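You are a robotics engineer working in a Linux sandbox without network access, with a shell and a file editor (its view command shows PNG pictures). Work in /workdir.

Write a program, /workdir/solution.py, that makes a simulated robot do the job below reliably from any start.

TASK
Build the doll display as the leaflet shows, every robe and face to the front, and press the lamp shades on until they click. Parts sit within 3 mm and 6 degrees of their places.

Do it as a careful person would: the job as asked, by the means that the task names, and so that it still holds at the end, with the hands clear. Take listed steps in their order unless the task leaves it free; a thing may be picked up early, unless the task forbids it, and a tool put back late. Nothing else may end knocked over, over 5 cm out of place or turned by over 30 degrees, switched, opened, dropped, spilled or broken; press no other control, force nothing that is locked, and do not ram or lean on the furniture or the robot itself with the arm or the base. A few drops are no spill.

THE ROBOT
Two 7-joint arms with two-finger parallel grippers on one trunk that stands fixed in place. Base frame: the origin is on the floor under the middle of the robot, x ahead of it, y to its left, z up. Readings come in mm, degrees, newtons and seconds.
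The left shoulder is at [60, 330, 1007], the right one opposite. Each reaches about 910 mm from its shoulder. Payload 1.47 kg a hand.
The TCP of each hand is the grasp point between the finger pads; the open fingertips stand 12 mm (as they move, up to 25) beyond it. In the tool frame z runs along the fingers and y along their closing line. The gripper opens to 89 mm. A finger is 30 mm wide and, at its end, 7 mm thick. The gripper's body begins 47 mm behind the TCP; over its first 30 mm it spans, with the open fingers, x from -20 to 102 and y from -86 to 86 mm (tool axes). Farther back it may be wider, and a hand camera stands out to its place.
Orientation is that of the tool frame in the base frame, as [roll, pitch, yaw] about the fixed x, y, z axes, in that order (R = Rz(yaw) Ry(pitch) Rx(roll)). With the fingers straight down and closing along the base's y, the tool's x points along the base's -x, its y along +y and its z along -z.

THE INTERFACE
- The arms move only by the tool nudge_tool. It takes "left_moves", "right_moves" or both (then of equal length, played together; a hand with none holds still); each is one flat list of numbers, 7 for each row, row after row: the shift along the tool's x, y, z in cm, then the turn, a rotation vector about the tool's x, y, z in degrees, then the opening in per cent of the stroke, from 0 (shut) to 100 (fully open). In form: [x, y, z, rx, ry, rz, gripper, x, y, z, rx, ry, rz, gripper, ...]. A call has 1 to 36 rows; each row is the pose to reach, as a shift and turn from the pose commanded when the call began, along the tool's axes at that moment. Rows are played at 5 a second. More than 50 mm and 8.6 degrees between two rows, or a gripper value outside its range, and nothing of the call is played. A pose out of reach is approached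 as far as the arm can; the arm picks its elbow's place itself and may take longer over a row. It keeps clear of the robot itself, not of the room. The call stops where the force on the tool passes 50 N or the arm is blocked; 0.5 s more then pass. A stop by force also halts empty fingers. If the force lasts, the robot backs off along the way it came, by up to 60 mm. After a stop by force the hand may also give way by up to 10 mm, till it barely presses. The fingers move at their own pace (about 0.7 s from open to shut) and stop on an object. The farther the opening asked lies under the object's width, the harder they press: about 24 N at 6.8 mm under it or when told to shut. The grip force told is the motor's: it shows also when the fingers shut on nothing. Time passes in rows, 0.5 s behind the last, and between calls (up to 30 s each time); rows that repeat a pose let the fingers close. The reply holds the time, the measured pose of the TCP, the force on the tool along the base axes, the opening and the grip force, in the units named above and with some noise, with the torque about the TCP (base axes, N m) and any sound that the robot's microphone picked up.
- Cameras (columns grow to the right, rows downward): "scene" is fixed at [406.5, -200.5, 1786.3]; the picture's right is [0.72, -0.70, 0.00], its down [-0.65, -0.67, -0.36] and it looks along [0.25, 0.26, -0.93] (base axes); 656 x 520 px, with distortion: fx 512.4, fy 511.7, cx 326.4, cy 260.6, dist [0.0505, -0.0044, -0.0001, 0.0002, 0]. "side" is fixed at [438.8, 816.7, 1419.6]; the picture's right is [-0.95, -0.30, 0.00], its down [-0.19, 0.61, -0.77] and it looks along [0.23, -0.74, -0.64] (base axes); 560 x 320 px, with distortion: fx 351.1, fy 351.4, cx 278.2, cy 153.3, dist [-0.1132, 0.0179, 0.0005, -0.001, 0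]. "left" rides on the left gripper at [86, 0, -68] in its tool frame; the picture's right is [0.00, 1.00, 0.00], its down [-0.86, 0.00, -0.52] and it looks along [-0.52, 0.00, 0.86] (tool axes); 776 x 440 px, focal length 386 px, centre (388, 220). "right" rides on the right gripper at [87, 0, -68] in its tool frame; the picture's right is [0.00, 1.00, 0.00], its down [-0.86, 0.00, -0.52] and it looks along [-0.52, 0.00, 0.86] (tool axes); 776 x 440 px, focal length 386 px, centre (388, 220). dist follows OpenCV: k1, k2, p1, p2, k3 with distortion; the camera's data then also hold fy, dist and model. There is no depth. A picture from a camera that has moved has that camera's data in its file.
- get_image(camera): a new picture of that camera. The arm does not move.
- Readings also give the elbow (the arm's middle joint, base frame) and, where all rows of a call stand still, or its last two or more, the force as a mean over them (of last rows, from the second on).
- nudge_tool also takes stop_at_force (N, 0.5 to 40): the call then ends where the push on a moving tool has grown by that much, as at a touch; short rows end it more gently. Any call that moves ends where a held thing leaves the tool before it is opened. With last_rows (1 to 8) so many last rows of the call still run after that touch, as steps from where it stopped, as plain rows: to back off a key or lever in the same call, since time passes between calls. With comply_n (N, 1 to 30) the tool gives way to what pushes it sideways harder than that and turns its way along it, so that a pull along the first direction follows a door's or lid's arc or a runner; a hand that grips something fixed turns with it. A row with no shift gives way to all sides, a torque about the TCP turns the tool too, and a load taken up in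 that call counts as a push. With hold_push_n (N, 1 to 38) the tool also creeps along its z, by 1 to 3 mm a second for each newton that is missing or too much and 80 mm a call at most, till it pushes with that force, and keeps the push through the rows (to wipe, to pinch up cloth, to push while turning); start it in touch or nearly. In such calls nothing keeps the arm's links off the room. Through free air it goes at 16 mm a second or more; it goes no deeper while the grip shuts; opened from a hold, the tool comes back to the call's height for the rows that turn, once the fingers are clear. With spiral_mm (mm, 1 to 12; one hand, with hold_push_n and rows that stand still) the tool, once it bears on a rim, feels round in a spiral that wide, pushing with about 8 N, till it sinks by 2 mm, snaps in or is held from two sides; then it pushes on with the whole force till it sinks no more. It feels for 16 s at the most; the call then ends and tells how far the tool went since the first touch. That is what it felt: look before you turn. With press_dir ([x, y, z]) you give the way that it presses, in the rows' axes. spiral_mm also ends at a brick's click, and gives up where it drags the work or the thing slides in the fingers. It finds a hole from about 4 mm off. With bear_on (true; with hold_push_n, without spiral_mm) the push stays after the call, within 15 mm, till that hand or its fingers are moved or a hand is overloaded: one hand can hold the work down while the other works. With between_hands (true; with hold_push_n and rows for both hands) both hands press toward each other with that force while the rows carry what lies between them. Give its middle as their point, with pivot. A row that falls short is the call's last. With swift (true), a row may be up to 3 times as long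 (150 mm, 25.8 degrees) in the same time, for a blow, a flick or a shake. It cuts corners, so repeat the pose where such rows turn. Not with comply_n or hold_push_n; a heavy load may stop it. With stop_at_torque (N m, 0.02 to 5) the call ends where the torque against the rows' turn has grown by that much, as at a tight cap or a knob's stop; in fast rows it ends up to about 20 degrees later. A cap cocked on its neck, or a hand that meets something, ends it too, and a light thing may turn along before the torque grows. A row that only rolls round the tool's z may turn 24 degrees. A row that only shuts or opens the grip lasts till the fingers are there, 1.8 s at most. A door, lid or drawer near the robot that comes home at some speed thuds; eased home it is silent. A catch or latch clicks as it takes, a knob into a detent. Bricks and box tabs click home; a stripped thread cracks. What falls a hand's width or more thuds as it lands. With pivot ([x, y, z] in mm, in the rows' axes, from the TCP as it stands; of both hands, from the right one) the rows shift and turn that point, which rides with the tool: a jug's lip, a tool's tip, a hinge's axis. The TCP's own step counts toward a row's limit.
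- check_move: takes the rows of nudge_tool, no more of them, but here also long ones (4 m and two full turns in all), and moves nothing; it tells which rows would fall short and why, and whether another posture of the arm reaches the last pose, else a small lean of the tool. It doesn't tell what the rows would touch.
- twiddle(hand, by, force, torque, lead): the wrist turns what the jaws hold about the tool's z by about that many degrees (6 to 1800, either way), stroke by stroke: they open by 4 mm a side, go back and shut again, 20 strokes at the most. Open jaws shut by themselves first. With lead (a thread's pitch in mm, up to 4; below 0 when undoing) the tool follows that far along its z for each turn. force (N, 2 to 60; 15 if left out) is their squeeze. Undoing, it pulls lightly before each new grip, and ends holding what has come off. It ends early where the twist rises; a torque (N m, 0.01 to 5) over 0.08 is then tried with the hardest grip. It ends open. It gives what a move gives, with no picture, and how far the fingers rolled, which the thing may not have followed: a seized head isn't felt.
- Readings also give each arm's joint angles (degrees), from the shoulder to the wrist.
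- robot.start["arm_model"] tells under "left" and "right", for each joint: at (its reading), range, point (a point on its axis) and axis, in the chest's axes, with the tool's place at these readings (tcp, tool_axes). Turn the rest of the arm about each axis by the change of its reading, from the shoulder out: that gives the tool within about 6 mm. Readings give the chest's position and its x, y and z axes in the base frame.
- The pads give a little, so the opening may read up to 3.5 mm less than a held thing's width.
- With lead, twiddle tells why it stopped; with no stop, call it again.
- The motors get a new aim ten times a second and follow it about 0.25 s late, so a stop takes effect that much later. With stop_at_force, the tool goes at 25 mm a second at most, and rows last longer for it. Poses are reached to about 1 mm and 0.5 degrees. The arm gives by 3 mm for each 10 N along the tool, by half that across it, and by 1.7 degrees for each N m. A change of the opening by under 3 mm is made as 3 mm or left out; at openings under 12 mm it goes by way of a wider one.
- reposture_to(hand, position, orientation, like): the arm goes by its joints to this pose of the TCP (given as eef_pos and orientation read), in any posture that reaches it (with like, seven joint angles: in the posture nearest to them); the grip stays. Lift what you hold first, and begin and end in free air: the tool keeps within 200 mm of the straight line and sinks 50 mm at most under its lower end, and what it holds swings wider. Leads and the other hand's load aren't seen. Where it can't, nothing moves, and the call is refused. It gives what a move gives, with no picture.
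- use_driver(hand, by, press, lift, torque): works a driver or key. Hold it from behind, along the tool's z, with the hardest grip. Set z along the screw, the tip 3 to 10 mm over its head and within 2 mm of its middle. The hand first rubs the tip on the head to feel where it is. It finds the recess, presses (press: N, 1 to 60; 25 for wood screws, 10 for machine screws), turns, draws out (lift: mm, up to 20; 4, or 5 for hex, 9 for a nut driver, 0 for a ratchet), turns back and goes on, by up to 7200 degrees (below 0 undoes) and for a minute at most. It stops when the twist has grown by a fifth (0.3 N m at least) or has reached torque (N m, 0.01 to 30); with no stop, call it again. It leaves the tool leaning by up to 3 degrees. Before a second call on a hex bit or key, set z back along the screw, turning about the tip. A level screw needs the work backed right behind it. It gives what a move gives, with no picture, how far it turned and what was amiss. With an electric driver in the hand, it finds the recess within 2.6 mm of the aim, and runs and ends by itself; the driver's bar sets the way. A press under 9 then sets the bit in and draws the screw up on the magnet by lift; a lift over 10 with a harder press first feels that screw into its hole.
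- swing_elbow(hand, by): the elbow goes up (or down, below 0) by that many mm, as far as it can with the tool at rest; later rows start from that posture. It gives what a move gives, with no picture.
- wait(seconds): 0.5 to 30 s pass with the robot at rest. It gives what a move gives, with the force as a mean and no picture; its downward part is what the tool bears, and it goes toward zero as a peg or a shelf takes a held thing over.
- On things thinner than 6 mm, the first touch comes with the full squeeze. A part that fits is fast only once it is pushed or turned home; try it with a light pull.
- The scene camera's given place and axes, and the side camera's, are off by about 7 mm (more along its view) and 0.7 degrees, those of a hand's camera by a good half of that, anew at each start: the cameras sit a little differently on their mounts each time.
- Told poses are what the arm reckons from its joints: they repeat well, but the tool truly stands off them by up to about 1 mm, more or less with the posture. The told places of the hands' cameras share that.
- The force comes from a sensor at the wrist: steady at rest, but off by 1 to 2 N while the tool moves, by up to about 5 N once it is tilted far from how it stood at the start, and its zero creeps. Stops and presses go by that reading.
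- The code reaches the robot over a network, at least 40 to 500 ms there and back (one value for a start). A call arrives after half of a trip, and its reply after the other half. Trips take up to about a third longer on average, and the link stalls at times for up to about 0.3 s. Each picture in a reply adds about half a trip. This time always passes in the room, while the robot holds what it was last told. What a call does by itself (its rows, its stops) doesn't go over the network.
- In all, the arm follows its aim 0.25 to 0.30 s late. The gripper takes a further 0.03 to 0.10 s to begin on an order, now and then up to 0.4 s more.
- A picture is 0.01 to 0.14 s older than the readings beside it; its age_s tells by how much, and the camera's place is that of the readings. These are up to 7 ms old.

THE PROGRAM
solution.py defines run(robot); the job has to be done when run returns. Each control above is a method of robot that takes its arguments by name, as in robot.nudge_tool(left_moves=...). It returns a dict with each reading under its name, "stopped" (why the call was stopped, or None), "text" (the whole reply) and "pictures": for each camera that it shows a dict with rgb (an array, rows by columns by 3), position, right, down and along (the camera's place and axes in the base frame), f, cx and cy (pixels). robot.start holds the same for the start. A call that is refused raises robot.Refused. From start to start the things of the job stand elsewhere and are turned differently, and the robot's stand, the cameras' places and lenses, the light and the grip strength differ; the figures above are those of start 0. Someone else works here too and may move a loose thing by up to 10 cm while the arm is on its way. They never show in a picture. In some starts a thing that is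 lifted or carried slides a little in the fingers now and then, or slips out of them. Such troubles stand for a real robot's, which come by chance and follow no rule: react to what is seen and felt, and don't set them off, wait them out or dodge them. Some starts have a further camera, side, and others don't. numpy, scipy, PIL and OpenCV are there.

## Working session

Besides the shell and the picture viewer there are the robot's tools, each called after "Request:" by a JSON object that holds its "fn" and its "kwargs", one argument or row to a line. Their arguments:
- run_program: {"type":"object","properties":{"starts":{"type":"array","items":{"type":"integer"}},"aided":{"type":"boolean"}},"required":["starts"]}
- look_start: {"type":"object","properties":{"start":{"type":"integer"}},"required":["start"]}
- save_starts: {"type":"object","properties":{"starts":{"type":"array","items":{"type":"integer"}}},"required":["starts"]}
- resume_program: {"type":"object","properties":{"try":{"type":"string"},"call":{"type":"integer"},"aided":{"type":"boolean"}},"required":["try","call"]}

Start 0 reads:
time: 0.0
left_eef_pos: [430.3, 169.8, 1016.8]
left_orientation: [180.0, 0.0, 180.0]
left_contact_force: [0.0, 0.0, 0.0]
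left_wrist_torque: [0.0, 0.0, 0.0]
left_width: 88.8
left_finger_force: 0.1
left_joint angles: [39.3, -14.7, -14.3, 123.5, -3.8, 70.8, -153.3]
left_elbow: [48.0, 355.8, 1303.0]
right_eef_pos: [415.4, -203.8, 1085.6]
right_orientation: [-180.0, 0.0, -180.0]
right_contact_force: [0.0, 0.0, 0.0]
right_wrist_torque: [0.0, 0.0, 0.0]
right_width: 88.8
right_finger_force: 0.0
right_joint angles: [80.1, -31.4, -45.3, 116.1, -21.8, 87.3, -139.5]
right_elbow: [76.0, -455.9, 1275.8]
chest position: [0.3, -0.2, 1007.1]
chest axes: [[1.0, 0.0004, 0.0], [-0.0004, 1.0, 0.0], [0.0, 0.0, 1.0]]
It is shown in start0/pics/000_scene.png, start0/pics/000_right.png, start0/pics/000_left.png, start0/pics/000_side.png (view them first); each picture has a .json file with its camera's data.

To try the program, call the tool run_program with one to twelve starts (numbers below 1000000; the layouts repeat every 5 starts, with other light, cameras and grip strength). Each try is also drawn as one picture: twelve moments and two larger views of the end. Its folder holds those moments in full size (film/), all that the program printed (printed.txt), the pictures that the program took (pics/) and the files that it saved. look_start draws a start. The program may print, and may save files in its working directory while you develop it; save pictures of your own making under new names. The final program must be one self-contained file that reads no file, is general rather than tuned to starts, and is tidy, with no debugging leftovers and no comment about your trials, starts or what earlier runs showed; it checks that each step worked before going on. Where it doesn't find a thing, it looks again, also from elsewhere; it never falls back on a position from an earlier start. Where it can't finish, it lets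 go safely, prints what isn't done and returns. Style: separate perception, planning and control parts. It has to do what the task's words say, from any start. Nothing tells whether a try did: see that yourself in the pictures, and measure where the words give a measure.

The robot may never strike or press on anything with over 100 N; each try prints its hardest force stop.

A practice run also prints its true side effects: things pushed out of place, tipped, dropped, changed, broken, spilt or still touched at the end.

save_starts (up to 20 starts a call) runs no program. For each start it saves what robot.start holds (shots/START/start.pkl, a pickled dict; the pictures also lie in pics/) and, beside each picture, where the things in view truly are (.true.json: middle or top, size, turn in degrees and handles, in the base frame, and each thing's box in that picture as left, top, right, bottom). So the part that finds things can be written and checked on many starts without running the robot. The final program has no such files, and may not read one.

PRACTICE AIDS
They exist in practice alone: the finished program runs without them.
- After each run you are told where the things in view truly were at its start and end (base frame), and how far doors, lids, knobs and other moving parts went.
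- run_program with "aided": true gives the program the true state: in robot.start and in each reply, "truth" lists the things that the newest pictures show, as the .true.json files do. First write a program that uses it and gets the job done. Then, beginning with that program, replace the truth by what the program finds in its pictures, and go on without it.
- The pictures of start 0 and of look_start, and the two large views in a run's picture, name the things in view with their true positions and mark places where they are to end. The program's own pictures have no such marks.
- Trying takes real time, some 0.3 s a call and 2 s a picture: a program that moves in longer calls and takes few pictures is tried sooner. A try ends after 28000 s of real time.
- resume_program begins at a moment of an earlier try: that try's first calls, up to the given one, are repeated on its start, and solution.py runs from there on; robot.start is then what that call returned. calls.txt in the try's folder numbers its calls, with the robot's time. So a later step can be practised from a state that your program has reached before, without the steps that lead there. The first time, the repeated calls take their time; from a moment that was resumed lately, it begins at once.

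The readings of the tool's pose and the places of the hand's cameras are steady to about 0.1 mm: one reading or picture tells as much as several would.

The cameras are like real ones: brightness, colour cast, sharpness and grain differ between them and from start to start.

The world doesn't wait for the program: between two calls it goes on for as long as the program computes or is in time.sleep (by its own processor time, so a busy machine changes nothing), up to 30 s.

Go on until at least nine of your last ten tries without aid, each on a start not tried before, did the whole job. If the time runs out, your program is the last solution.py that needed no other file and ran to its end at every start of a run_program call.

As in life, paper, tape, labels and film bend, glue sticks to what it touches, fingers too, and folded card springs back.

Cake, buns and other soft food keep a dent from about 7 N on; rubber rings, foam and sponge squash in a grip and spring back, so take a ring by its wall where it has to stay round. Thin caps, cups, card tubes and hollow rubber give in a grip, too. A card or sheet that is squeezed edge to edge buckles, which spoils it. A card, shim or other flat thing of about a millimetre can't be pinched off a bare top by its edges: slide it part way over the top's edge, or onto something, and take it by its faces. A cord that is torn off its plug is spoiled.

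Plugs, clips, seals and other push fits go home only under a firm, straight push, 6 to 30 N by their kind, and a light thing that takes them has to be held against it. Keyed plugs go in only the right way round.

```bash
cd /workdir; ls -laR . | head -50; cat start0/pics/*.json; nproc; free -g; python3 -c "import cv2, scipy, numpy; print(cv2.__version__, scipy.__version__, numpy.__version__)"
```

```text
.:
total 16
drwxr-xr-x  4 agent agent 4096 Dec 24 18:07 .
drwxr-xr-x 22 root  root  4096 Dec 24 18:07 ..
drwxr-xr-x  2 agent agent 4096 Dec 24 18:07 pics
drwxr-xr-x  3 agent agent 4096 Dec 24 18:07 start0

./pics:
total 8
drwxr-xr-x 2 agent agent 4096 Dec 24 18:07 .
drwxr-xr-x 4 agent agent 4096 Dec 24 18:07 ..

./start0:
total 12
drwxr-xr-x 3 agent agent 4096 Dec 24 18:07 .
drwxr-xr-x 4 agent agent 4096 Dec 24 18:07 ..
drwxr-xr-x 2 agent agent 4096 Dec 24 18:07 pics

./start0/pics:
total 1648
drwxr-xr-x 2 agent agent   4096 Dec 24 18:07 .
drwxr-xr-x 3 agent agent   4096 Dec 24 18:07 ..
-rw-r--r-- 1 agent agent    193 Jan  1  1970 000_left.json
-rw-r--r-- 1 agent agent 430380 Jan  1  1970 000_left.png
-rw-r--r-- 1 agent agent    193 Jan  1  1970 000_right.json
-rw-r--r-- 1 agent agent 404437 Jan  1  1970 000_right.png
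-rw-r--r-- 1 agent agent    274 Jan  1  1970 000_scene.json
-rw-r--r-- 1 agent agent 547109 Jan  1  1970 000_scene.png
-rw-r--r-- 1 agent agent    274 Jan  1  1970 000_side.json
-rw-r--r-- 1 agent agent 271786 Jan  1  1970 000_side.png
{"position": [344.8, 170.8, 1084.6], "right": [0.0004, 1.0, 0.0007], "down": [0.8557, -0.0007, 0.5173], "along": [0.5173, 0.0004, -0.8557], "f": 386.1, "cx": 388.0, "cy": 220.0, "age_s": 0.051}{"position": [329.9, -203.5, 1153.0], "right": [0.0011, 1.0, 0.0004], "down": [0.8554, -0.0011, 0.518], "along": [0.518, -0.0002, -0.8554], "f": 386.1, "cx": 388.0, "cy": 220.0, "age_s": 0.037}{"position": [406.5, -200.5, 1786.3], "right": [0.7172, -0.6969, 0.0], "down": [-0.6491, -0.668, -0.3639], "along": [0.2536, 0.261, -0.9314], "f": 512.4, "cx": 326.4, "cy": 260.6, "fy": 511.7, "dist": [0.0505, -0.0044, -0.0001, 0.0002, 0], "model": "radial", "age_s": 0.091}{"position": [438.8, 816.7, 1419.6], "right": [-0.9541, -0.2996, 0.0], "down": [-0.191, 0.6082, -0.7705], "along": [0.2308, -0.7351, -0.6374], "f": 351.1, "cx": 278.2, "cy": 153.3, "fy": 351.4, "dist": [-0.1132, 0.0179, 0.0005, -0.001, 0], "model": "radial", "age_s": 0.068}2
               total        used        free      shared  buff/cache   available
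Mem:               3           0           3           0           0           3
Swap:              0           0           0
4.12.0 1.16.1 2.3.5
```

View /workdir/start0/pics/000_scene.png

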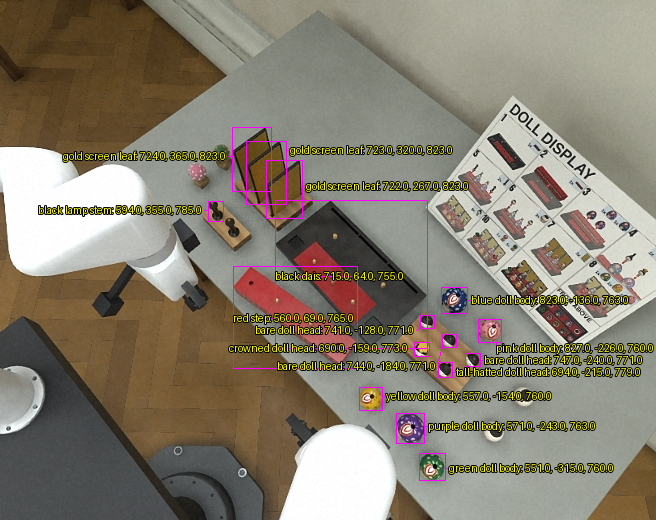

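View /workdir/start0/pics/000_right.png

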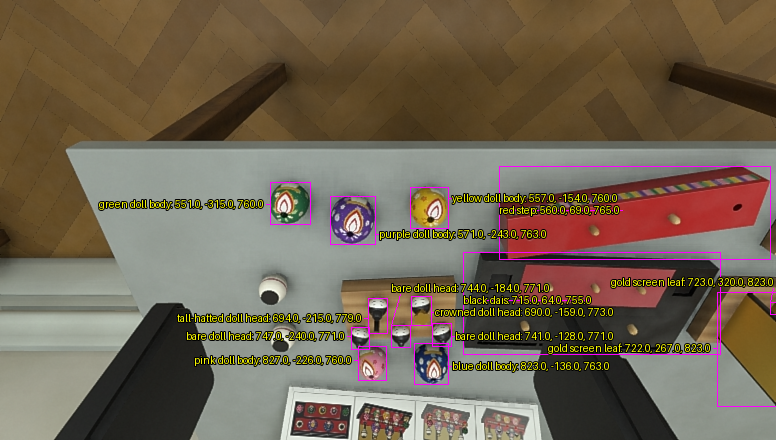

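View /workdir/start0/pics/000_left.png

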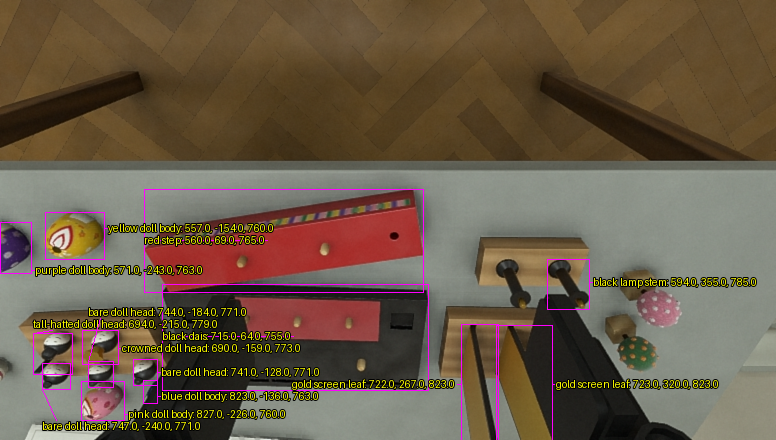

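View /workdir/start0/pics/000_side.png

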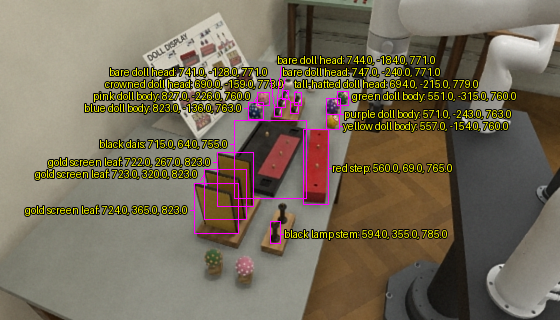

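Request:
{"fn": "save_starts", "kwargs": {
  "starts": [0,1,2,3,4,5,6,7,8,9,10,11,12,13,14,15,16,17,18,19]
}}

```text
shots/0: start.pkl, pics/000_scene.true.json, pics/000_right.true.json, pics/000_left.true.json, pics/000_side.true.json
shots/1: start.pkl, pics/000_scene.true.json, pics/000_right.true.json, pics/000_left.true.json, pics/000_side.true.json
shots/2: start.pkl, pics/000_scene.true.json, pics/000_right.true.json, pics/000_left.true.json, pics/000_side.true.json
shots/3: start.pkl, pics/000_scene.true.json, pics/000_right.true.json, pics/000_left.true.json, pics/000_side.true.json
shots/4: start.pkl, pics/000_scene.true.json, pics/000_right.true.json, pics/000_left.true.json, pics/000_side.true.json
shots/5: start.pkl, pics/000_scene.true.json, pics/000_right.true.json, pics/000_left.true.json, pics/000_side.true.json
shots/6: start.pkl, pics/000_scene.true.json, pics/000_right.true.json, pics/000_left.true.json, pics/000_side.true.json
shots/7: start.pkl, pics/000_scene.true.json, pics/000_right.true.json, pics/000_left.true.json, pics/000_side.true.json
shots/8: start.pkl, pics/000_scene.true.json, pics/000_right.true.json, pics/000_left.true.json, pics/000_side.true.json
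shots/9: start.pkl, pics/000_scene.true.json, pics/000_right.true.json, pics/000_left.true.json, pics/000_side.true.json
shots/10: start.pkl, pics/000_scene.true.json, pics/000_right.true.json, pics/000_left.true.json, pics/000_side.true.json
shots/11: start.pkl, pics/000_scene.true.json, pics/000_right.true.json, pics/000_left.true.json, pics/000_side.true.json
shots/12: start.pkl, pics/000_scene.true.json, pics/000_right.true.json, pics/000_left.true.json, pics/000_side.true.json
shots/13: start.pkl, pics/000_scene.true.json, pics/000_right.true.json, pics/000_left.true.json, pics/000_side.true.json
shots/14: start.pkl, pics/000_scene.true.json, pics/000_right.true.json, pics/000_left.true.json, pics/000_side.true.json
shots/15: start.pkl, pics/000_scene.true.json, pics/000_right.true.json, pics/000_left.true.json, pics/000_side.true.json
shots/16: start.pkl, pics/000_scene.true.json, pics/000_right.true.json, pics/000_left.true.json, pics/000_side.true.json
shots/17: start.pkl, pics/000_scene.true.json, pics/000_right.true.json, pics/000_left.true.json, pics/000_side.true.json
shots/18: start.pkl, pics/000_scene.true.json, pics/000_right.true.json, pics/000_left.true.json, pics/000_side.true.json
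shots/19: start.pkl, pics/000_scene.true.json, pics/000_right.true.json, pics/000_left.true.json, pics/000_side.true.json
```

```bash
cd /workdir; ls shots/0 shots/0/pics shots/1/pics; for c in scene right left side; do echo $c; cat shots/0/pics/000_$c.true.json; echo; done; python3 -c "
import pickle
d=pickle.load(open('shots/0/start.pkl','rb'))
for k,v in d.items():
    if k!='pictures': print(k, repr(v))
for k,v in d['pictures'].items():
    print(k,{a:(b if a!='rgb' else b.shape) for a,b in v.items()})
"
```

```text
shots/0:
pics
start.pkl

shots/0/pics:
000_left.json
000_left.png
000_left.true.json
000_right.json
000_right.png
000_right.true.json
000_scene.json
000_scene.png
000_scene.true.json
000_side.json
000_side.png
000_side.true.json

shots/1/pics:
000_left.json
000_left.png
000_left.true.json
000_right.json
000_right.png
000_right.true.json
000_scene.json
000_scene.png
000_scene.true.json
000_side.json
000_side.png
000_side.true.json
scene
{"time_s": 0.0, "things": [{"name": "black dais", "centre": [715.0, 64.0, 755.0], "size": [300.0, 160.0, 31.0], "yaw": -92.0, "tilt": 0, "foot_top_z": [740.0, 771.0], "box": [275, 200, 427, 348]}, {"name": "red step", "centre": [560.0, 69.0, 765.0], "size": [270.0, 56.0, 51.0], "yaw": -80.0, "tilt": 0, "foot_top_z": [740.0, 791.0], "box": [233, 266, 357, 368]}, {"name": "gold screen leaf", "centre": [724.0, 365.0, 823.0], "size": [86.0, 6.0, 155.0], "yaw": -2.0, "tilt": 3, "foot_top_z": [746.0, 901.0], "box": [232, 127, 271, 191]}, {"name": "gold screen leaf", "centre": [723.0, 320.0, 823.0], "size": [86.0, 6.0, 155.0], "yaw": -2.0, "tilt": 3, "foot_top_z": [746.0, 901.0], "box": [246, 141, 286, 204]}, {"name": "gold screen leaf", "centre": [722.0, 267.0, 823.0], "size": [86.0, 6.0, 155.0], "yaw": -2.0, "tilt": 3, "foot_top_z":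 [746.0, 901.0], "box": [266, 160, 302, 218]}, {"name": "blue doll body", "centre": [823.0, -136.0, 763.0], "size": [52.0, 49.0, 47.0], "yaw": -93.0, "tilt": 0, "foot_top_z": [740.0, 787.0], "box": [441, 287, 467, 313]}, {"name": "tall-hatted doll head", "centre": [694.0, -215.0, 779.0], "size": [25.0, 25.0, 63.0], "yaw": -94.0, "tilt": 0, "foot_top_z": [748.0, 811.0], "box": [438, 362, 452, 377]}, {"name": "purple doll body", "centre": [571.0, -243.0, 763.0], "size": [52.0, 49.0, 47.0], "yaw": -109.0, "tilt": 0, "foot_top_z": [740.0, 787.0], "box": [396, 413, 424, 443]}, {"name": "crowned doll head", "centre": [690.0, -159.0, 773.0], "size": [25.0, 25.0, 50.0], "yaw": -76.0, "tilt": 0, "foot_top_z": [748.0, 798.0], "box": [414, 342, 429, 356]}, {"name": "pink doll body", "centre": [827.0, -226.0, 760.0], "size": [44.0, 42.0, 40.0], "yaw": -59.0, "tilt": 0, "foot_top_z": [740.0, 780.0], "box": [478, 319, 501, 342]}, {"name": "bare doll head", "centre": [747.0, -240.0, 771.0], "size": [25.0, 25.0, 46.0], "yaw": -103.0, "tilt": 0, "foot_top_z": [748.0, 794.0], "box": [465, 353, 480, 366]}, {"name": "yellow doll body", "centre": [557.0, -154.0, 760.0], "size": [44.0, 42.0, 40.0], "yaw": -117.0, "tilt": 0, "foot_top_z": [740.0, 780.0], "box": [359, 387, 382, 410]}, {"name": "bare doll head", "centre": [741.0, -128.0, 771.0], "size": [25.0, 25.0, 46.0], "yaw": -67.0, "tilt": 0, "foot_top_z": [748.0, 794.0], "box": [420, 315, 434, 328]}, {"name": "green doll body", "centre": [551.0, -315.0, 760.0], "size": [44.0, 42.0, 40.0], "yaw": -94.0, "tilt": 0, "foot_top_z": [740.0, 780.0], "box": [419, 453, 445, 480]}, {"name": "bare doll head", "centre": [744.0, -184.0, 771.0], "size": [25.0, 25.0, 46.0], "yaw": -85.0, "tilt": 0, "foot_top_z": [748.0, 794.0], "box": [442, 334, 456, 347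]}, {"name": "black lamp stem", "centre": [594.0, 355.0, 785.0], "size": [24.0, 24.0, 73.0], "yaw": -90.0, "tilt": 0, "foot_top_z": [749.0, 822.0], "box": [208, 201, 223, 221]}]}
right
{"time_s": 0.0, "things": [{"name": "black dais", "centre": [715.0, 64.0, 755.0], "size": [300.0, 160.0, 31.0], "yaw": -92.0, "tilt": 0, "foot_top_z": [740.0, 771.0], "box": [463, 252, 720, 354]}, {"name": "red step", "centre": [560.0, 69.0, 765.0], "size": [270.0, 56.0, 51.0], "yaw": -80.0, "tilt": 0, "foot_top_z": [740.0, 791.0], "box": [499, 166, 770, 259]}, {"name": "gold screen leaf", "centre": [724.0, 365.0, 823.0], "size": [86.0, 6.0, 155.0], "yaw": -2.0, "tilt": 3, "foot_top_z": [746.0, 901.0]}, {"name": "gold screen leaf", "centre": [723.0, 320.0, 823.0], "size": [86.0, 6.0, 155.0], "yaw": -2.0, "tilt": 3, "foot_top_z": [746.0, 901.0], "box": [770, 302, 776, 314]}, {"name": "gold screen leaf", "centre": [722.0, 267.0, 823.0], "size": [86.0, 6.0, 155.0], "yaw": -2.0, "tilt": 3, "foot_top_z": [746.0, 901.0], "box": [717, 292, 776, 406]}, {"name": "blue doll body", "centre": [823.0, -136.0, 763.0], "size": [52.0, 49.0, 47.0], "yaw": -93.0, "tilt": 0, "foot_top_z": [740.0, 787.0], "box": [414, 343, 448, 384]}, {"name": "tall-hatted doll head", "centre": [694.0, -215.0, 779.0], "size": [25.0, 25.0, 63.0], "yaw": -94.0, "tilt": 0, "foot_top_z": [748.0, 811.0], "box": [368, 298, 387, 333]}, {"name": "purple doll body", "centre": [571.0, -243.0, 763.0], "size": [52.0, 49.0, 47.0], "yaw": -109.0, "tilt": 0, "foot_top_z": [740.0, 787.0], "box": [330, 196, 375, 244]}, {"name": "crowned doll head", "centre": [690.0, -159.0, 773.0], "size": [25.0, 25.0, 50.0], "yaw": -76.0, "tilt": 0, "foot_top_z": [748.0, 798.0], "box": [411, 296, 431, 325]}, {"name": "pink doll body", "centre": [827.0, -226.0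, 760.0], "size": [44.0, 42.0, 40.0], "yaw": -59.0, "tilt": 0, "foot_top_z": [740.0, 780.0], "box": [358, 346, 386, 380]}, {"name": "bare doll head", "centre": [747.0, -240.0, 771.0], "size": [25.0, 25.0, 46.0], "yaw": -103.0, "tilt": 0, "foot_top_z": [748.0, 794.0], "box": [351, 327, 369, 349]}, {"name": "yellow doll body", "centre": [557.0, -154.0, 760.0], "size": [44.0, 42.0, 40.0], "yaw": -117.0, "tilt": 0, "foot_top_z": [740.0, 780.0], "box": [410, 187, 448, 228]}, {"name": "bare doll head", "centre": [741.0, -128.0, 771.0], "size": [25.0, 25.0, 46.0], "yaw": -67.0, "tilt": 0, "foot_top_z": [748.0, 794.0], "box": [432, 323, 451, 346]}, {"name": "green doll body", "centre": [551.0, -315.0, 760.0], "size": [44.0, 42.0, 40.0], "yaw": -94.0, "tilt": 0, "foot_top_z": [740.0, 780.0], "box": [270, 182, 310, 224]}, {"name": "bare doll head", "centre": [744.0, -184.0, 771.0], "size": [25.0, 25.0, 46.0], "yaw": -85.0, "tilt": 0, "foot_top_z": [748.0, 794.0], "box": [391, 325, 410, 347]}, {"name": "black lamp stem", "centre": [594.0, 355.0, 785.0], "size": [24.0, 24.0, 73.0], "yaw": -90.0, "tilt": 0, "foot_top_z": [749.0, 822.0]}]}
left
{"time_s": 0.0, "things": [{"name": "black dais", "centre": [715.0, 64.0, 755.0], "size": [300.0, 160.0, 31.0], "yaw": -92.0, "tilt": 0, "foot_top_z": [740.0, 771.0], "box": [162, 284, 428, 390]}, {"name": "red step", "centre": [560.0, 69.0, 765.0], "size": [270.0, 56.0, 51.0], "yaw": -80.0, "tilt": 0, "foot_top_z": [740.0, 791.0], "box": [144, 189, 423, 292]}, {"name": "gold screen leaf", "centre": [724.0, 365.0, 823.0], "size": [86.0, 6.0, 155.0], "yaw": -2.0, "tilt": 3, "foot_top_z": [746.0, 901.0]}, {"name": "gold screen leaf", "centre": [723.0, 320.0, 823.0], "size": [86.0, 6.0, 155.0], "yaw": -2.0, "tilt": 3, "foot_top_z": [746.0, 901.0],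 "box": [496, 325, 552, 440]}, {"name": "gold screen leaf", "centre": [722.0, 267.0, 823.0], "size": [86.0, 6.0, 155.0], "yaw": -2.0, "tilt": 3, "foot_top_z": [746.0, 901.0], "box": [461, 324, 498, 440]}, {"name": "blue doll body", "centre": [823.0, -136.0, 763.0], "size": [52.0, 49.0, 47.0], "yaw": -93.0, "tilt": 0, "foot_top_z": [740.0, 787.0], "box": [143, 380, 157, 403]}, {"name": "tall-hatted doll head", "centre": [694.0, -215.0, 779.0], "size": [25.0, 25.0, 63.0], "yaw": -94.0, "tilt": 0, "foot_top_z": [748.0, 811.0], "box": [33, 333, 72, 374]}, {"name": "purple doll body", "centre": [571.0, -243.0, 763.0], "size": [52.0, 49.0, 47.0], "yaw": -109.0, "tilt": 0, "foot_top_z": [740.0, 787.0], "box": [0, 222, 31, 273]}, {"name": "crowned doll head", "centre": [690.0, -159.0, 773.0], "size": [25.0, 25.0, 50.0], "yaw": -76.0, "tilt": 0, "foot_top_z": [748.0, 798.0], "box": [82, 330, 118, 364]}, {"name": "pink doll body", "centre": [827.0, -226.0, 760.0], "size": [44.0, 42.0, 40.0], "yaw": -59.0, "tilt": 0, "foot_top_z": [740.0, 780.0], "box": [81, 381, 124, 420]}, {"name": "bare doll head", "centre": [747.0, -240.0, 771.0], "size": [25.0, 25.0, 46.0], "yaw": -103.0, "tilt": 0, "foot_top_z": [748.0, 794.0], "box": [42, 363, 70, 389]}, {"name": "yellow doll body", "centre": [557.0, -154.0, 760.0], "size": [44.0, 42.0, 40.0], "yaw": -117.0, "tilt": 0, "foot_top_z": [740.0, 780.0], "box": [45, 212, 104, 259]}, {"name": "bare doll head", "centre": [741.0, -128.0, 771.0], "size": [25.0, 25.0, 46.0], "yaw": -67.0, "tilt": 0, "foot_top_z": [748.0, 794.0], "box": [133, 359, 157, 385]}, {"name": "green doll body", "centre": [551.0, -315.0, 760.0], "size": [44.0, 42.0, 40.0], "yaw": -94.0, "tilt": 0, "foot_top_z": [740.0, 780.0]}, {"name": "bare doll head", "centre": [744.0, -184.0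, 771.0], "size": [25.0, 25.0, 46.0], "yaw": -85.0, "tilt": 0, "foot_top_z": [748.0, 794.0], "box": [88, 361, 113, 387]}, {"name": "black lamp stem", "centre": [594.0, 355.0, 785.0], "size": [24.0, 24.0, 73.0], "yaw": -90.0, "tilt": 0, "foot_top_z": [749.0, 822.0], "box": [547, 259, 589, 309]}]}
side
{"time_s": 0.0, "things": [{"name": "black dais", "centre": [715.0, 64.0, 755.0], "size": [300.0, 160.0, 31.0], "yaw": -92.0, "tilt": 0, "foot_top_z": [740.0, 771.0], "box": [234, 120, 306, 198]}, {"name": "red step", "centre": [560.0, 69.0, 765.0], "size": [270.0, 56.0, 51.0], "yaw": -80.0, "tilt": 0, "foot_top_z": [740.0, 791.0], "box": [303, 129, 328, 204]}, {"name": "gold screen leaf", "centre": [724.0, 365.0, 823.0], "size": [86.0, 6.0, 155.0], "yaw": -2.0, "tilt": 3, "foot_top_z": [746.0, 901.0], "box": [194, 183, 238, 233]}, {"name": "gold screen leaf", "centre": [723.0, 320.0, 823.0], "size": [86.0, 6.0, 155.0], "yaw": -2.0, "tilt": 3, "foot_top_z": [746.0, 901.0], "box": [204, 169, 246, 219]}, {"name": "gold screen leaf", "centre": [722.0, 267.0, 823.0], "size": [86.0, 6.0, 155.0], "yaw": -2.0, "tilt": 3, "foot_top_z": [746.0, 901.0], "box": [217, 152, 253, 206]}, {"name": "blue doll body", "centre": [823.0, -136.0, 763.0], "size": [52.0, 49.0, 47.0], "yaw": -93.0, "tilt": 0, "foot_top_z": [740.0, 787.0], "box": [248, 102, 263, 119]}, {"name": "tall-hatted doll head", "centre": [694.0, -215.0, 779.0], "size": [25.0, 25.0, 63.0], "yaw": -94.0, "tilt": 0, "foot_top_z": [748.0, 811.0], "box": [294, 92, 301, 105]}, {"name": "purple doll body", "centre": [571.0, -243.0, 763.0], "size": [52.0, 49.0, 47.0], "yaw": -109.0, "tilt": 0, "foot_top_z": [740.0, 787.0], "box": [326, 98, 340, 114]}, {"name": "crowned doll head", "centre": [690.0, -159.0, 773.0], "size": [25.0, 25.0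, 50.0], "yaw": -76.0, "tilt": 0, "foot_top_z": [748.0, 798.0], "box": [290, 102, 298, 113]}, {"name": "pink doll body", "centre": [827.0, -226.0, 760.0], "size": [44.0, 42.0, 40.0], "yaw": -59.0, "tilt": 0, "foot_top_z": [740.0, 780.0], "box": [257, 92, 269, 105]}, {"name": "bare doll head", "centre": [747.0, -240.0, 771.0], "size": [25.0, 25.0, 46.0], "yaw": -103.0, "tilt": 0, "foot_top_z": [748.0, 794.0], "box": [282, 90, 288, 99]}, {"name": "yellow doll body", "centre": [557.0, -154.0, 760.0], "size": [44.0, 42.0, 40.0], "yaw": -117.0, "tilt": 0, "foot_top_z": [740.0, 780.0], "box": [326, 114, 339, 129]}, {"name": "bare doll head", "centre": [741.0, -128.0, 771.0], "size": [25.0, 25.0, 46.0], "yaw": -67.0, "tilt": 0, "foot_top_z": [748.0, 794.0], "box": [274, 107, 281, 116]}, {"name": "green doll body", "centre": [551.0, -315.0, 760.0], "size": [44.0, 42.0, 40.0], "yaw": -94.0, "tilt": 0, "foot_top_z": [740.0, 780.0], "box": [337, 91, 348, 105]}, {"name": "bare doll head", "centre": [744.0, -184.0, 771.0], "size": [25.0, 25.0, 46.0], "yaw": -85.0, "tilt": 0, "foot_top_z": [748.0, 794.0], "box": [277, 98, 285, 107]}, {"name": "black lamp stem", "centre": [594.0, 355.0, 785.0], "size": [24.0, 24.0, 73.0], "yaw": -90.0, "tilt": 0, "foot_top_z": [749.0, 822.0], "box": [270, 221, 280, 243]}]}
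stopped None
text 'time: 0.0\nleft_eef_pos: [430.3, 169.8, 1016.8]\nleft_orientation: [180.0, 0.0, 180.0]\nleft_contact_force: [0.0, 0.0, 0.0]\nleft_wrist_torque: [0.0, 0.0, 0.0]\nleft_width: 88.8\nleft_finger_force: 0.1\nleft_joint angles: [39.3, -14.7, -14.3, 123.5, -3.8, 70.8, -153.3]\nleft_elbow: [48.0, 355.8, 1303.0]\nright_eef_pos: [415.4, -203.8, 1085.6]\nright_orientation: [-180.0, 0.0, -180.0]\nright_contact_force: [0.0, 0.0, 0.0]\nright_wrist_torque: [0.0, 0.0, 0.0]\nright_width: 88.8\nright_finger_force: 0.0\nright_joint angles: [80.1, -31.4, -45.3, 116.1, -21.8, 87.3, -139.5]\nright_elbow: [76.0, -455.9, 1275.8]\nchest position: [0.3, -0.2, 1007.1]\nchest axes: [[1.0, 0.0004, 0.0], [-0.0004, 1.0, 0.0], [0.0, 0.0, 1.0]]'
time 0.0
left_eef_pos [430.3, 169.8, 1016.8]
left_orientation [180.0, 0.0, 180.0]
left_contact_force [0.0, 0.0, 0.0]
left_wrist_torque [0.0, 0.0, 0.0]
left_width 88.8
left_finger_force 0.1
left_joint angles [39.3, -14.7, -14.3, 123.5, -3.8, 70.8, -153.3]
left_elbow [48.0, 355.8, 1303.0]
right_eef_pos [415.4, -203.8, 1085.6]
right_orientation [-180.0, 0.0, -180.0]
right_contact_force [0.0, 0.0, 0.0]
right_wrist_torque [0.0, 0.0, 0.0]
right_width 88.8
right_finger_force 0.0
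right_joint angles [80.1, -31.4, -45.3, 116.1, -21.8, 87.3, -139.5]
right_elbow [76.0, -455.9, 1275.8]
chest position [0.3, -0.2, 1007.1]
chest axes [[1.0, 0.0004, 0.0], [-0.0004, 1.0, 0.0], [0.0, 0.0, 1.0]]
arm_model {'left': {'at': [39.25, -14.72, -14.25, 123.53, -3.8, 70.82, -153.3], 'range': [[-175.0, 175.0], [-116.0, 118.0], [-175.0, 175.0], [-3.0, 181.0], [-175.0, 175.0], [-95.0, 178.0], [-175.0, 175.0]], 'point': [[60.0, 330.0, 0.0], [60.0, 330.0, 0.0], [2.3, 377.1, 283.4], [48.6, 356.0, 296.3], [362.6, 203.8, 256.7], [362.6, 203.8, 256.7], [430.5, 169.7, 159.7]], 'axis': [[0.0, 0.0, -1.0], [0.6328, 0.7743, 0.0], [0.1968, -0.1608, -0.9672], [0.4289, 0.9012, -0.0626], [-0.8436, 0.4244, 0.3289], [0.4494, 0.8933, 0.0001], [0.0002, -0.0002, 1.0]], 'slides': [False, False, False, False, False, False, False], 'tcp': [430.4, 169.7, 9.9], 'tool_axes': [[-1.0, 0.0001, 0.0002], [0.0001, 1.0, 0.0002], [-0.0002, 0.0002, -1.0]]}, 'right': {'at': [80.13, -31.39, -45.25, 116.09, -21.76, 87.33, -139.53], 'range': [[-175.0, 175.0], [-116.0, 118.0], [-175.0, 175.0], [-3.0, 181.0], [-175.0, 175.0], [-95.0, 178.0], [-175.0, 175.0]], 'point': [[60.0, -330.0, 0.0], [60.0, -330.0, 0.0], [33.8, -480.4, 250.1], [76.0, -455.7, 269.4], [357.5, -253.4, 325.5], [357.5, -253.4, 325.5], [415.4, -204.1, 228.6]], 'axis': [[0.0, 0.0, 1.0], [-0.9852, 0.1714, 0.0], [-0.0893, -0.5132, 0.8536], [-0.5897, 0.7179, 0.37], [0.7602, 0.6481, -0.046], [-0.6488, 0.761, -0.0003], [0.0006, 0.0001, -1.0]], 'slides': [False, False, False, False, False, False, False], 'tcp': [415.5, -204.1, 78.8], 'tool_axes': [[-1.0, 0.0003, -0.0006], [0.0003, 1.0, 0.0001], [0.0006, 0.0001, -1.0]]}}
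scene {'position': array([ 406.5, -200.5, 1786.3]), 'right': array([ 0.7172, -0.6969,  0.    ]), 'down': array([-0.6491, -0.668 , -0.3639]), 'along': array([ 0.2536,  0.261 , -0.9314]), 'f': 512.4, 'cx': 326.4, 'cy': 260.6, 'fy': 511.7, 'dist': array([ 0.0505, -0.0044, -0.0001,  0.0002,  0.    ]), 'model': 'radial', 'age_s': 0.091, 'rgb': (520, 656, 3)}
right {'position': array([ 329.9, -203.5, 1153. ]), 'right': array([1.1e-03, 1.0e+00, 4.0e-04]), 'down': array([ 0.8554, -0.0011,  0.518 ]), 'along': array([ 5.180e-01, -2.000e-04, -8.554e-01]), 'f': 386.1, 'cx': 388.0, 'cy': 220.0, 'age_s': 0.037, 'rgb': (440, 776, 3)}
left {'position': array([ 344.8,  170.8, 1084.6]), 'right': array([4.e-04, 1.e+00, 7.e-04]), 'down': array([ 8.557e-01, -7.000e-04,  5.173e-01]), 'along': array([ 5.173e-01,  4.000e-04, -8.557e-01]), 'f': 386.1, 'cx': 388.0, 'cy': 220.0, 'age_s': 0.051, 'rgb': (440, 776, 3)}
side {'position': array([ 438.8,  816.7, 1419.6]), 'right': array([-0.9541, -0.2996,  0.    ]), 'down': array([-0.191 ,  0.6082, -0.7705]), 'along': array([ 0.2308, -0.7351, -0.6374]), 'f': 351.1, 'cx': 278.2, 'cy': 153.3, 'fy': 351.4, 'dist': array([-0.1132,  0.0179,  0.0005, -0.001 ,  0.    ]), 'model': 'radial', 'age_s': 0.068, 'rgb': (320, 560, 3)}
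```

```bash
cd /workdir; python3 -c "
import cv2,numpy as np
ims=[cv2.imread(f'shots/{i}/pics/000_scene.png') for i in range(6)]
ims=[cv2.resize(i,(656,520)) for i in ims]
cv2.imwrite('/tmp/a.png',np.vstack([np.hstack(ims[:3]),np.hstack(ims[3:])]))
im=cv2.imread('shots/0/pics/000_scene.png')
cv2.imwrite('/tmp/b.png',cv2.resize(im[80:370,410:656],None,fx=4,fy=4,interpolation=cv2.INTER_CUBIC))
"
python3 - <<'E'
import pickle
for i in range(20):
    d=pickle.load(open(f'/workdir/shots/{i}/start.pkl','rb'))
    print(i,d['left_eef_pos'],d['left_orientation'],d['right_eef_pos'],d['chest position'],{k:(v['rgb'].shape[:2],v['f']) for k,v in d['pictures'].items()}, d['pictures']['scene']['position'])
E
```

```text
0 [430.3, 169.8, 1016.8] [180.0, 0.0, 180.0] [415.4, -203.8, 1085.6] [0.3, -0.2, 1007.1] {'scene': ((520, 656), 512.4), 'right': ((440, 776), 386.1), 'left': ((440, 776), 386.1), 'side': ((320, 560), 351.1)} [ 406.5 -200.5 1786.3]
1 [407.0, 220.0, 1093.5] [180.0, 0.0, -179.9] [444.6, -674.3, 1033.3] [-0.0, 0.0, 1007.1] {'scene': ((520, 656), 650.3), 'right': ((440, 776), 386.1), 'left': ((440, 776), 386.1), 'side': ((320, 560), 345.8)} [ 380.7 -142.2 1971.2]
2 [404.2, 225.7, 1035.2] [180.0, 0.0, 180.0] [418.8, -196.9, 1063.6] [0.2, 0.0, 1007.1] {'scene': ((520, 656), 569.0), 'right': ((440, 776), 386.1), 'left': ((440, 776), 386.1), 'side': ((320, 560), 408.4)} [ 487.1  -75.1 1796.2]
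3 [417.7, 199.7, 1090.9] [180.0, 0.0, -179.9] [448.3, -670.6, 1033.2] [-0.1, -0.1, 1006.9] {'scene': ((520, 656), 546.4), 'right': ((440, 776), 386.1), 'left': ((440, 776), 386.1), 'side': ((320, 560), 334.8)} [ 424.4  -22.8 1991.2]
4 [412.9, 209.7, 1077.1] [-180.0, 0.0, 180.0] [451.9, -666.1, 994.5] [0.0, -0.0, 1007.0] {'scene': ((520, 656), 609.3), 'right': ((440, 776), 386.1), 'left': ((440, 776), 386.1), 'side': ((320, 560), 408.4)} [ 413.   246.7 1920.7]
5 [402.6, 228.4, 1082.6] [180.0, 0.0, -180.0] [452.3, -665.3, 1016.6] [0.1, 0.0, 1007.0] {'scene': ((520, 656), 488.4), 'right': ((440, 776), 386.1), 'left': ((440, 776), 386.1), 'side': ((320, 560), 408.4)} [ 735.5 -198.2 1985.8]
6 [425.2, 183.1, 1060.6] [180.0, 0.0, -179.9] [444.5, -674.4, 1033.5] [0.1, 0.1, 1007.0] {'scene': ((520, 656), 590.8), 'right': ((440, 776), 386.1), 'left': ((440, 776), 386.1), 'side': ((320, 560), 318.4)} [ 564.4  -55.2 2011. ]
7 [412.4, 210.5, 1019.0] [-180.0, 0.0, 180.0] [422.2, -190.5, 1035.3] [-0.1, -0.0, 1007.1] {'scene': ((520, 656), 570.1), 'right': ((440, 776), 386.1), 'left': ((440, 776), 386.1), 'side': ((320, 560), 395.1)} [ 440.2 -163.9 1766.1]
8 [412.6, 209.9, 1057.9] [-180.0, 0.0, -179.9] [448.6, -670.2, 1034.1] [0.1, -0.1, 1007.0] {'scene': ((520, 656), 564.4), 'right': ((440, 776), 386.1), 'left': ((440, 776), 386.1), 'side': ((320, 560), 316.7)} [ 388.2   76.9 1972.4]
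9 [432.9, 246.8, 1070.3] [-180.0, 0.0, -179.9] [452.2, -665.9, 984.5] [-0.1, -0.2, 1006.9] {'scene': ((520, 656), 689.1), 'right': ((440, 776), 386.1), 'left': ((440, 776), 386.1), 'side': ((320, 560), 356.7)} [ 262.9 -278.2 2278.3]
10 [544.7, 300.1, 986.6] [-180.0, 0.2, -179.9] [426.0, -181.2, 1030.5] [-0.1, -0.2, 1007.0] {'scene': ((520, 656), 528.7), 'right': ((440, 776), 386.1), 'left': ((440, 776), 386.1), 'side': ((320, 560), 370.1)} [ 476.   -43.8 1838. ]
11 [564.9, 305.9, 1019.6] [179.9, 0.1, 180.0] [443.9, -675.2, 1004.1] [0.0, 0.2, 1006.9] {'scene': ((520, 656), 648.3), 'right': ((440, 776), 386.1), 'left': ((440, 776), 386.1), 'side': ((320, 560), 358.7)} [ 365.3 -150.9 1963.7]
12 [473.1, 247.3, 1018.9] [-179.8, 0.0, 179.8] [419.3, -196.0, 1066.3] [0.0, 0.0, 1007.0] {'scene': ((520, 656), 576.0), 'right': ((440, 776), 386.1), 'left': ((440, 776), 386.1), 'side': ((320, 560), 337.0)} [ 495.7  -97.3 1794.3]
13 [459.1, 246.4, 989.6] [180.0, 0.0, 180.0] [448.4, -669.5, 1033.4] [-0.1, -0.0, 1007.0] {'scene': ((520, 656), 548.6), 'right': ((440, 776), 386.1), 'left': ((440, 776), 386.1), 'side': ((320, 560), 315.9)} [ 438.   -29.9 1996.7]
14 [571.3, 218.4, 986.7] [180.0, 0.1, -179.7] [451.9, -665.8, 1018.5] [0.1, -0.1, 1007.1] {'scene': ((520, 656), 449.6), 'right': ((440, 776), 386.1), 'left': ((440, 776), 386.1), 'side': ((320, 560), 396.7)} [ 819.9  -68.8 2002.7]
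15 [434.8, 156.8, 1055.3] [-180.0, 0.0, 180.0] [452.9, -665.1, 1058.7] [0.1, -0.0, 1007.1] {'scene': ((520, 656), 410.8), 'right': ((440, 776), 386.1), 'left': ((440, 776), 386.1), 'side': ((320, 560), 408.4)} [ 839.  -123.8 1994.8]
16 [458.8, 222.8, 1065.1] [179.9, 0.0, 179.9] [444.8, -674.3, 1033.4] [-0.0, -0.0, 1006.8] {'scene': ((520, 656), 689.1), 'right': ((440, 776), 386.1), 'left': ((440, 776), 386.1), 'side': ((320, 560), 319.0)} [ 347.3 -254.3 1949.7]
17 [431.8, 166.5, 1067.1] [-180.0, 0.0, 180.0] [556.5, -251.9, 1001.0] [-0.2, 0.1, 1007.1] {'scene': ((520, 656), 426.2), 'right': ((440, 776), 386.1), 'left': ((440, 776), 386.1), 'side': ((320, 560), 398.1)} [ 502.6  216.  1796.1]
18 [456.4, 258.5, 1065.1] [180.0, 0.0, -180.0] [448.0, -669.9, 1026.4] [-0.0, 0.0, 1007.0] {'scene': ((520, 656), 651.4), 'right': ((440, 776), 386.1), 'left': ((440, 776), 386.1), 'side': ((320, 560), 408.4)} [ 408.  -250.  1973.4]
19 [423.5, 186.7, 1031.7] [180.0, 0.0, -179.9] [451.5, -665.4, 1018.5] [-0.0, 0.2, 1007.0] {'scene': ((520, 656), 524.9), 'right': ((440, 776), 386.1), 'left': ((440, 776), 386.1), 'side': ((320, 560), 305.1)} [ 605.6 -130.7 2003.2]
```

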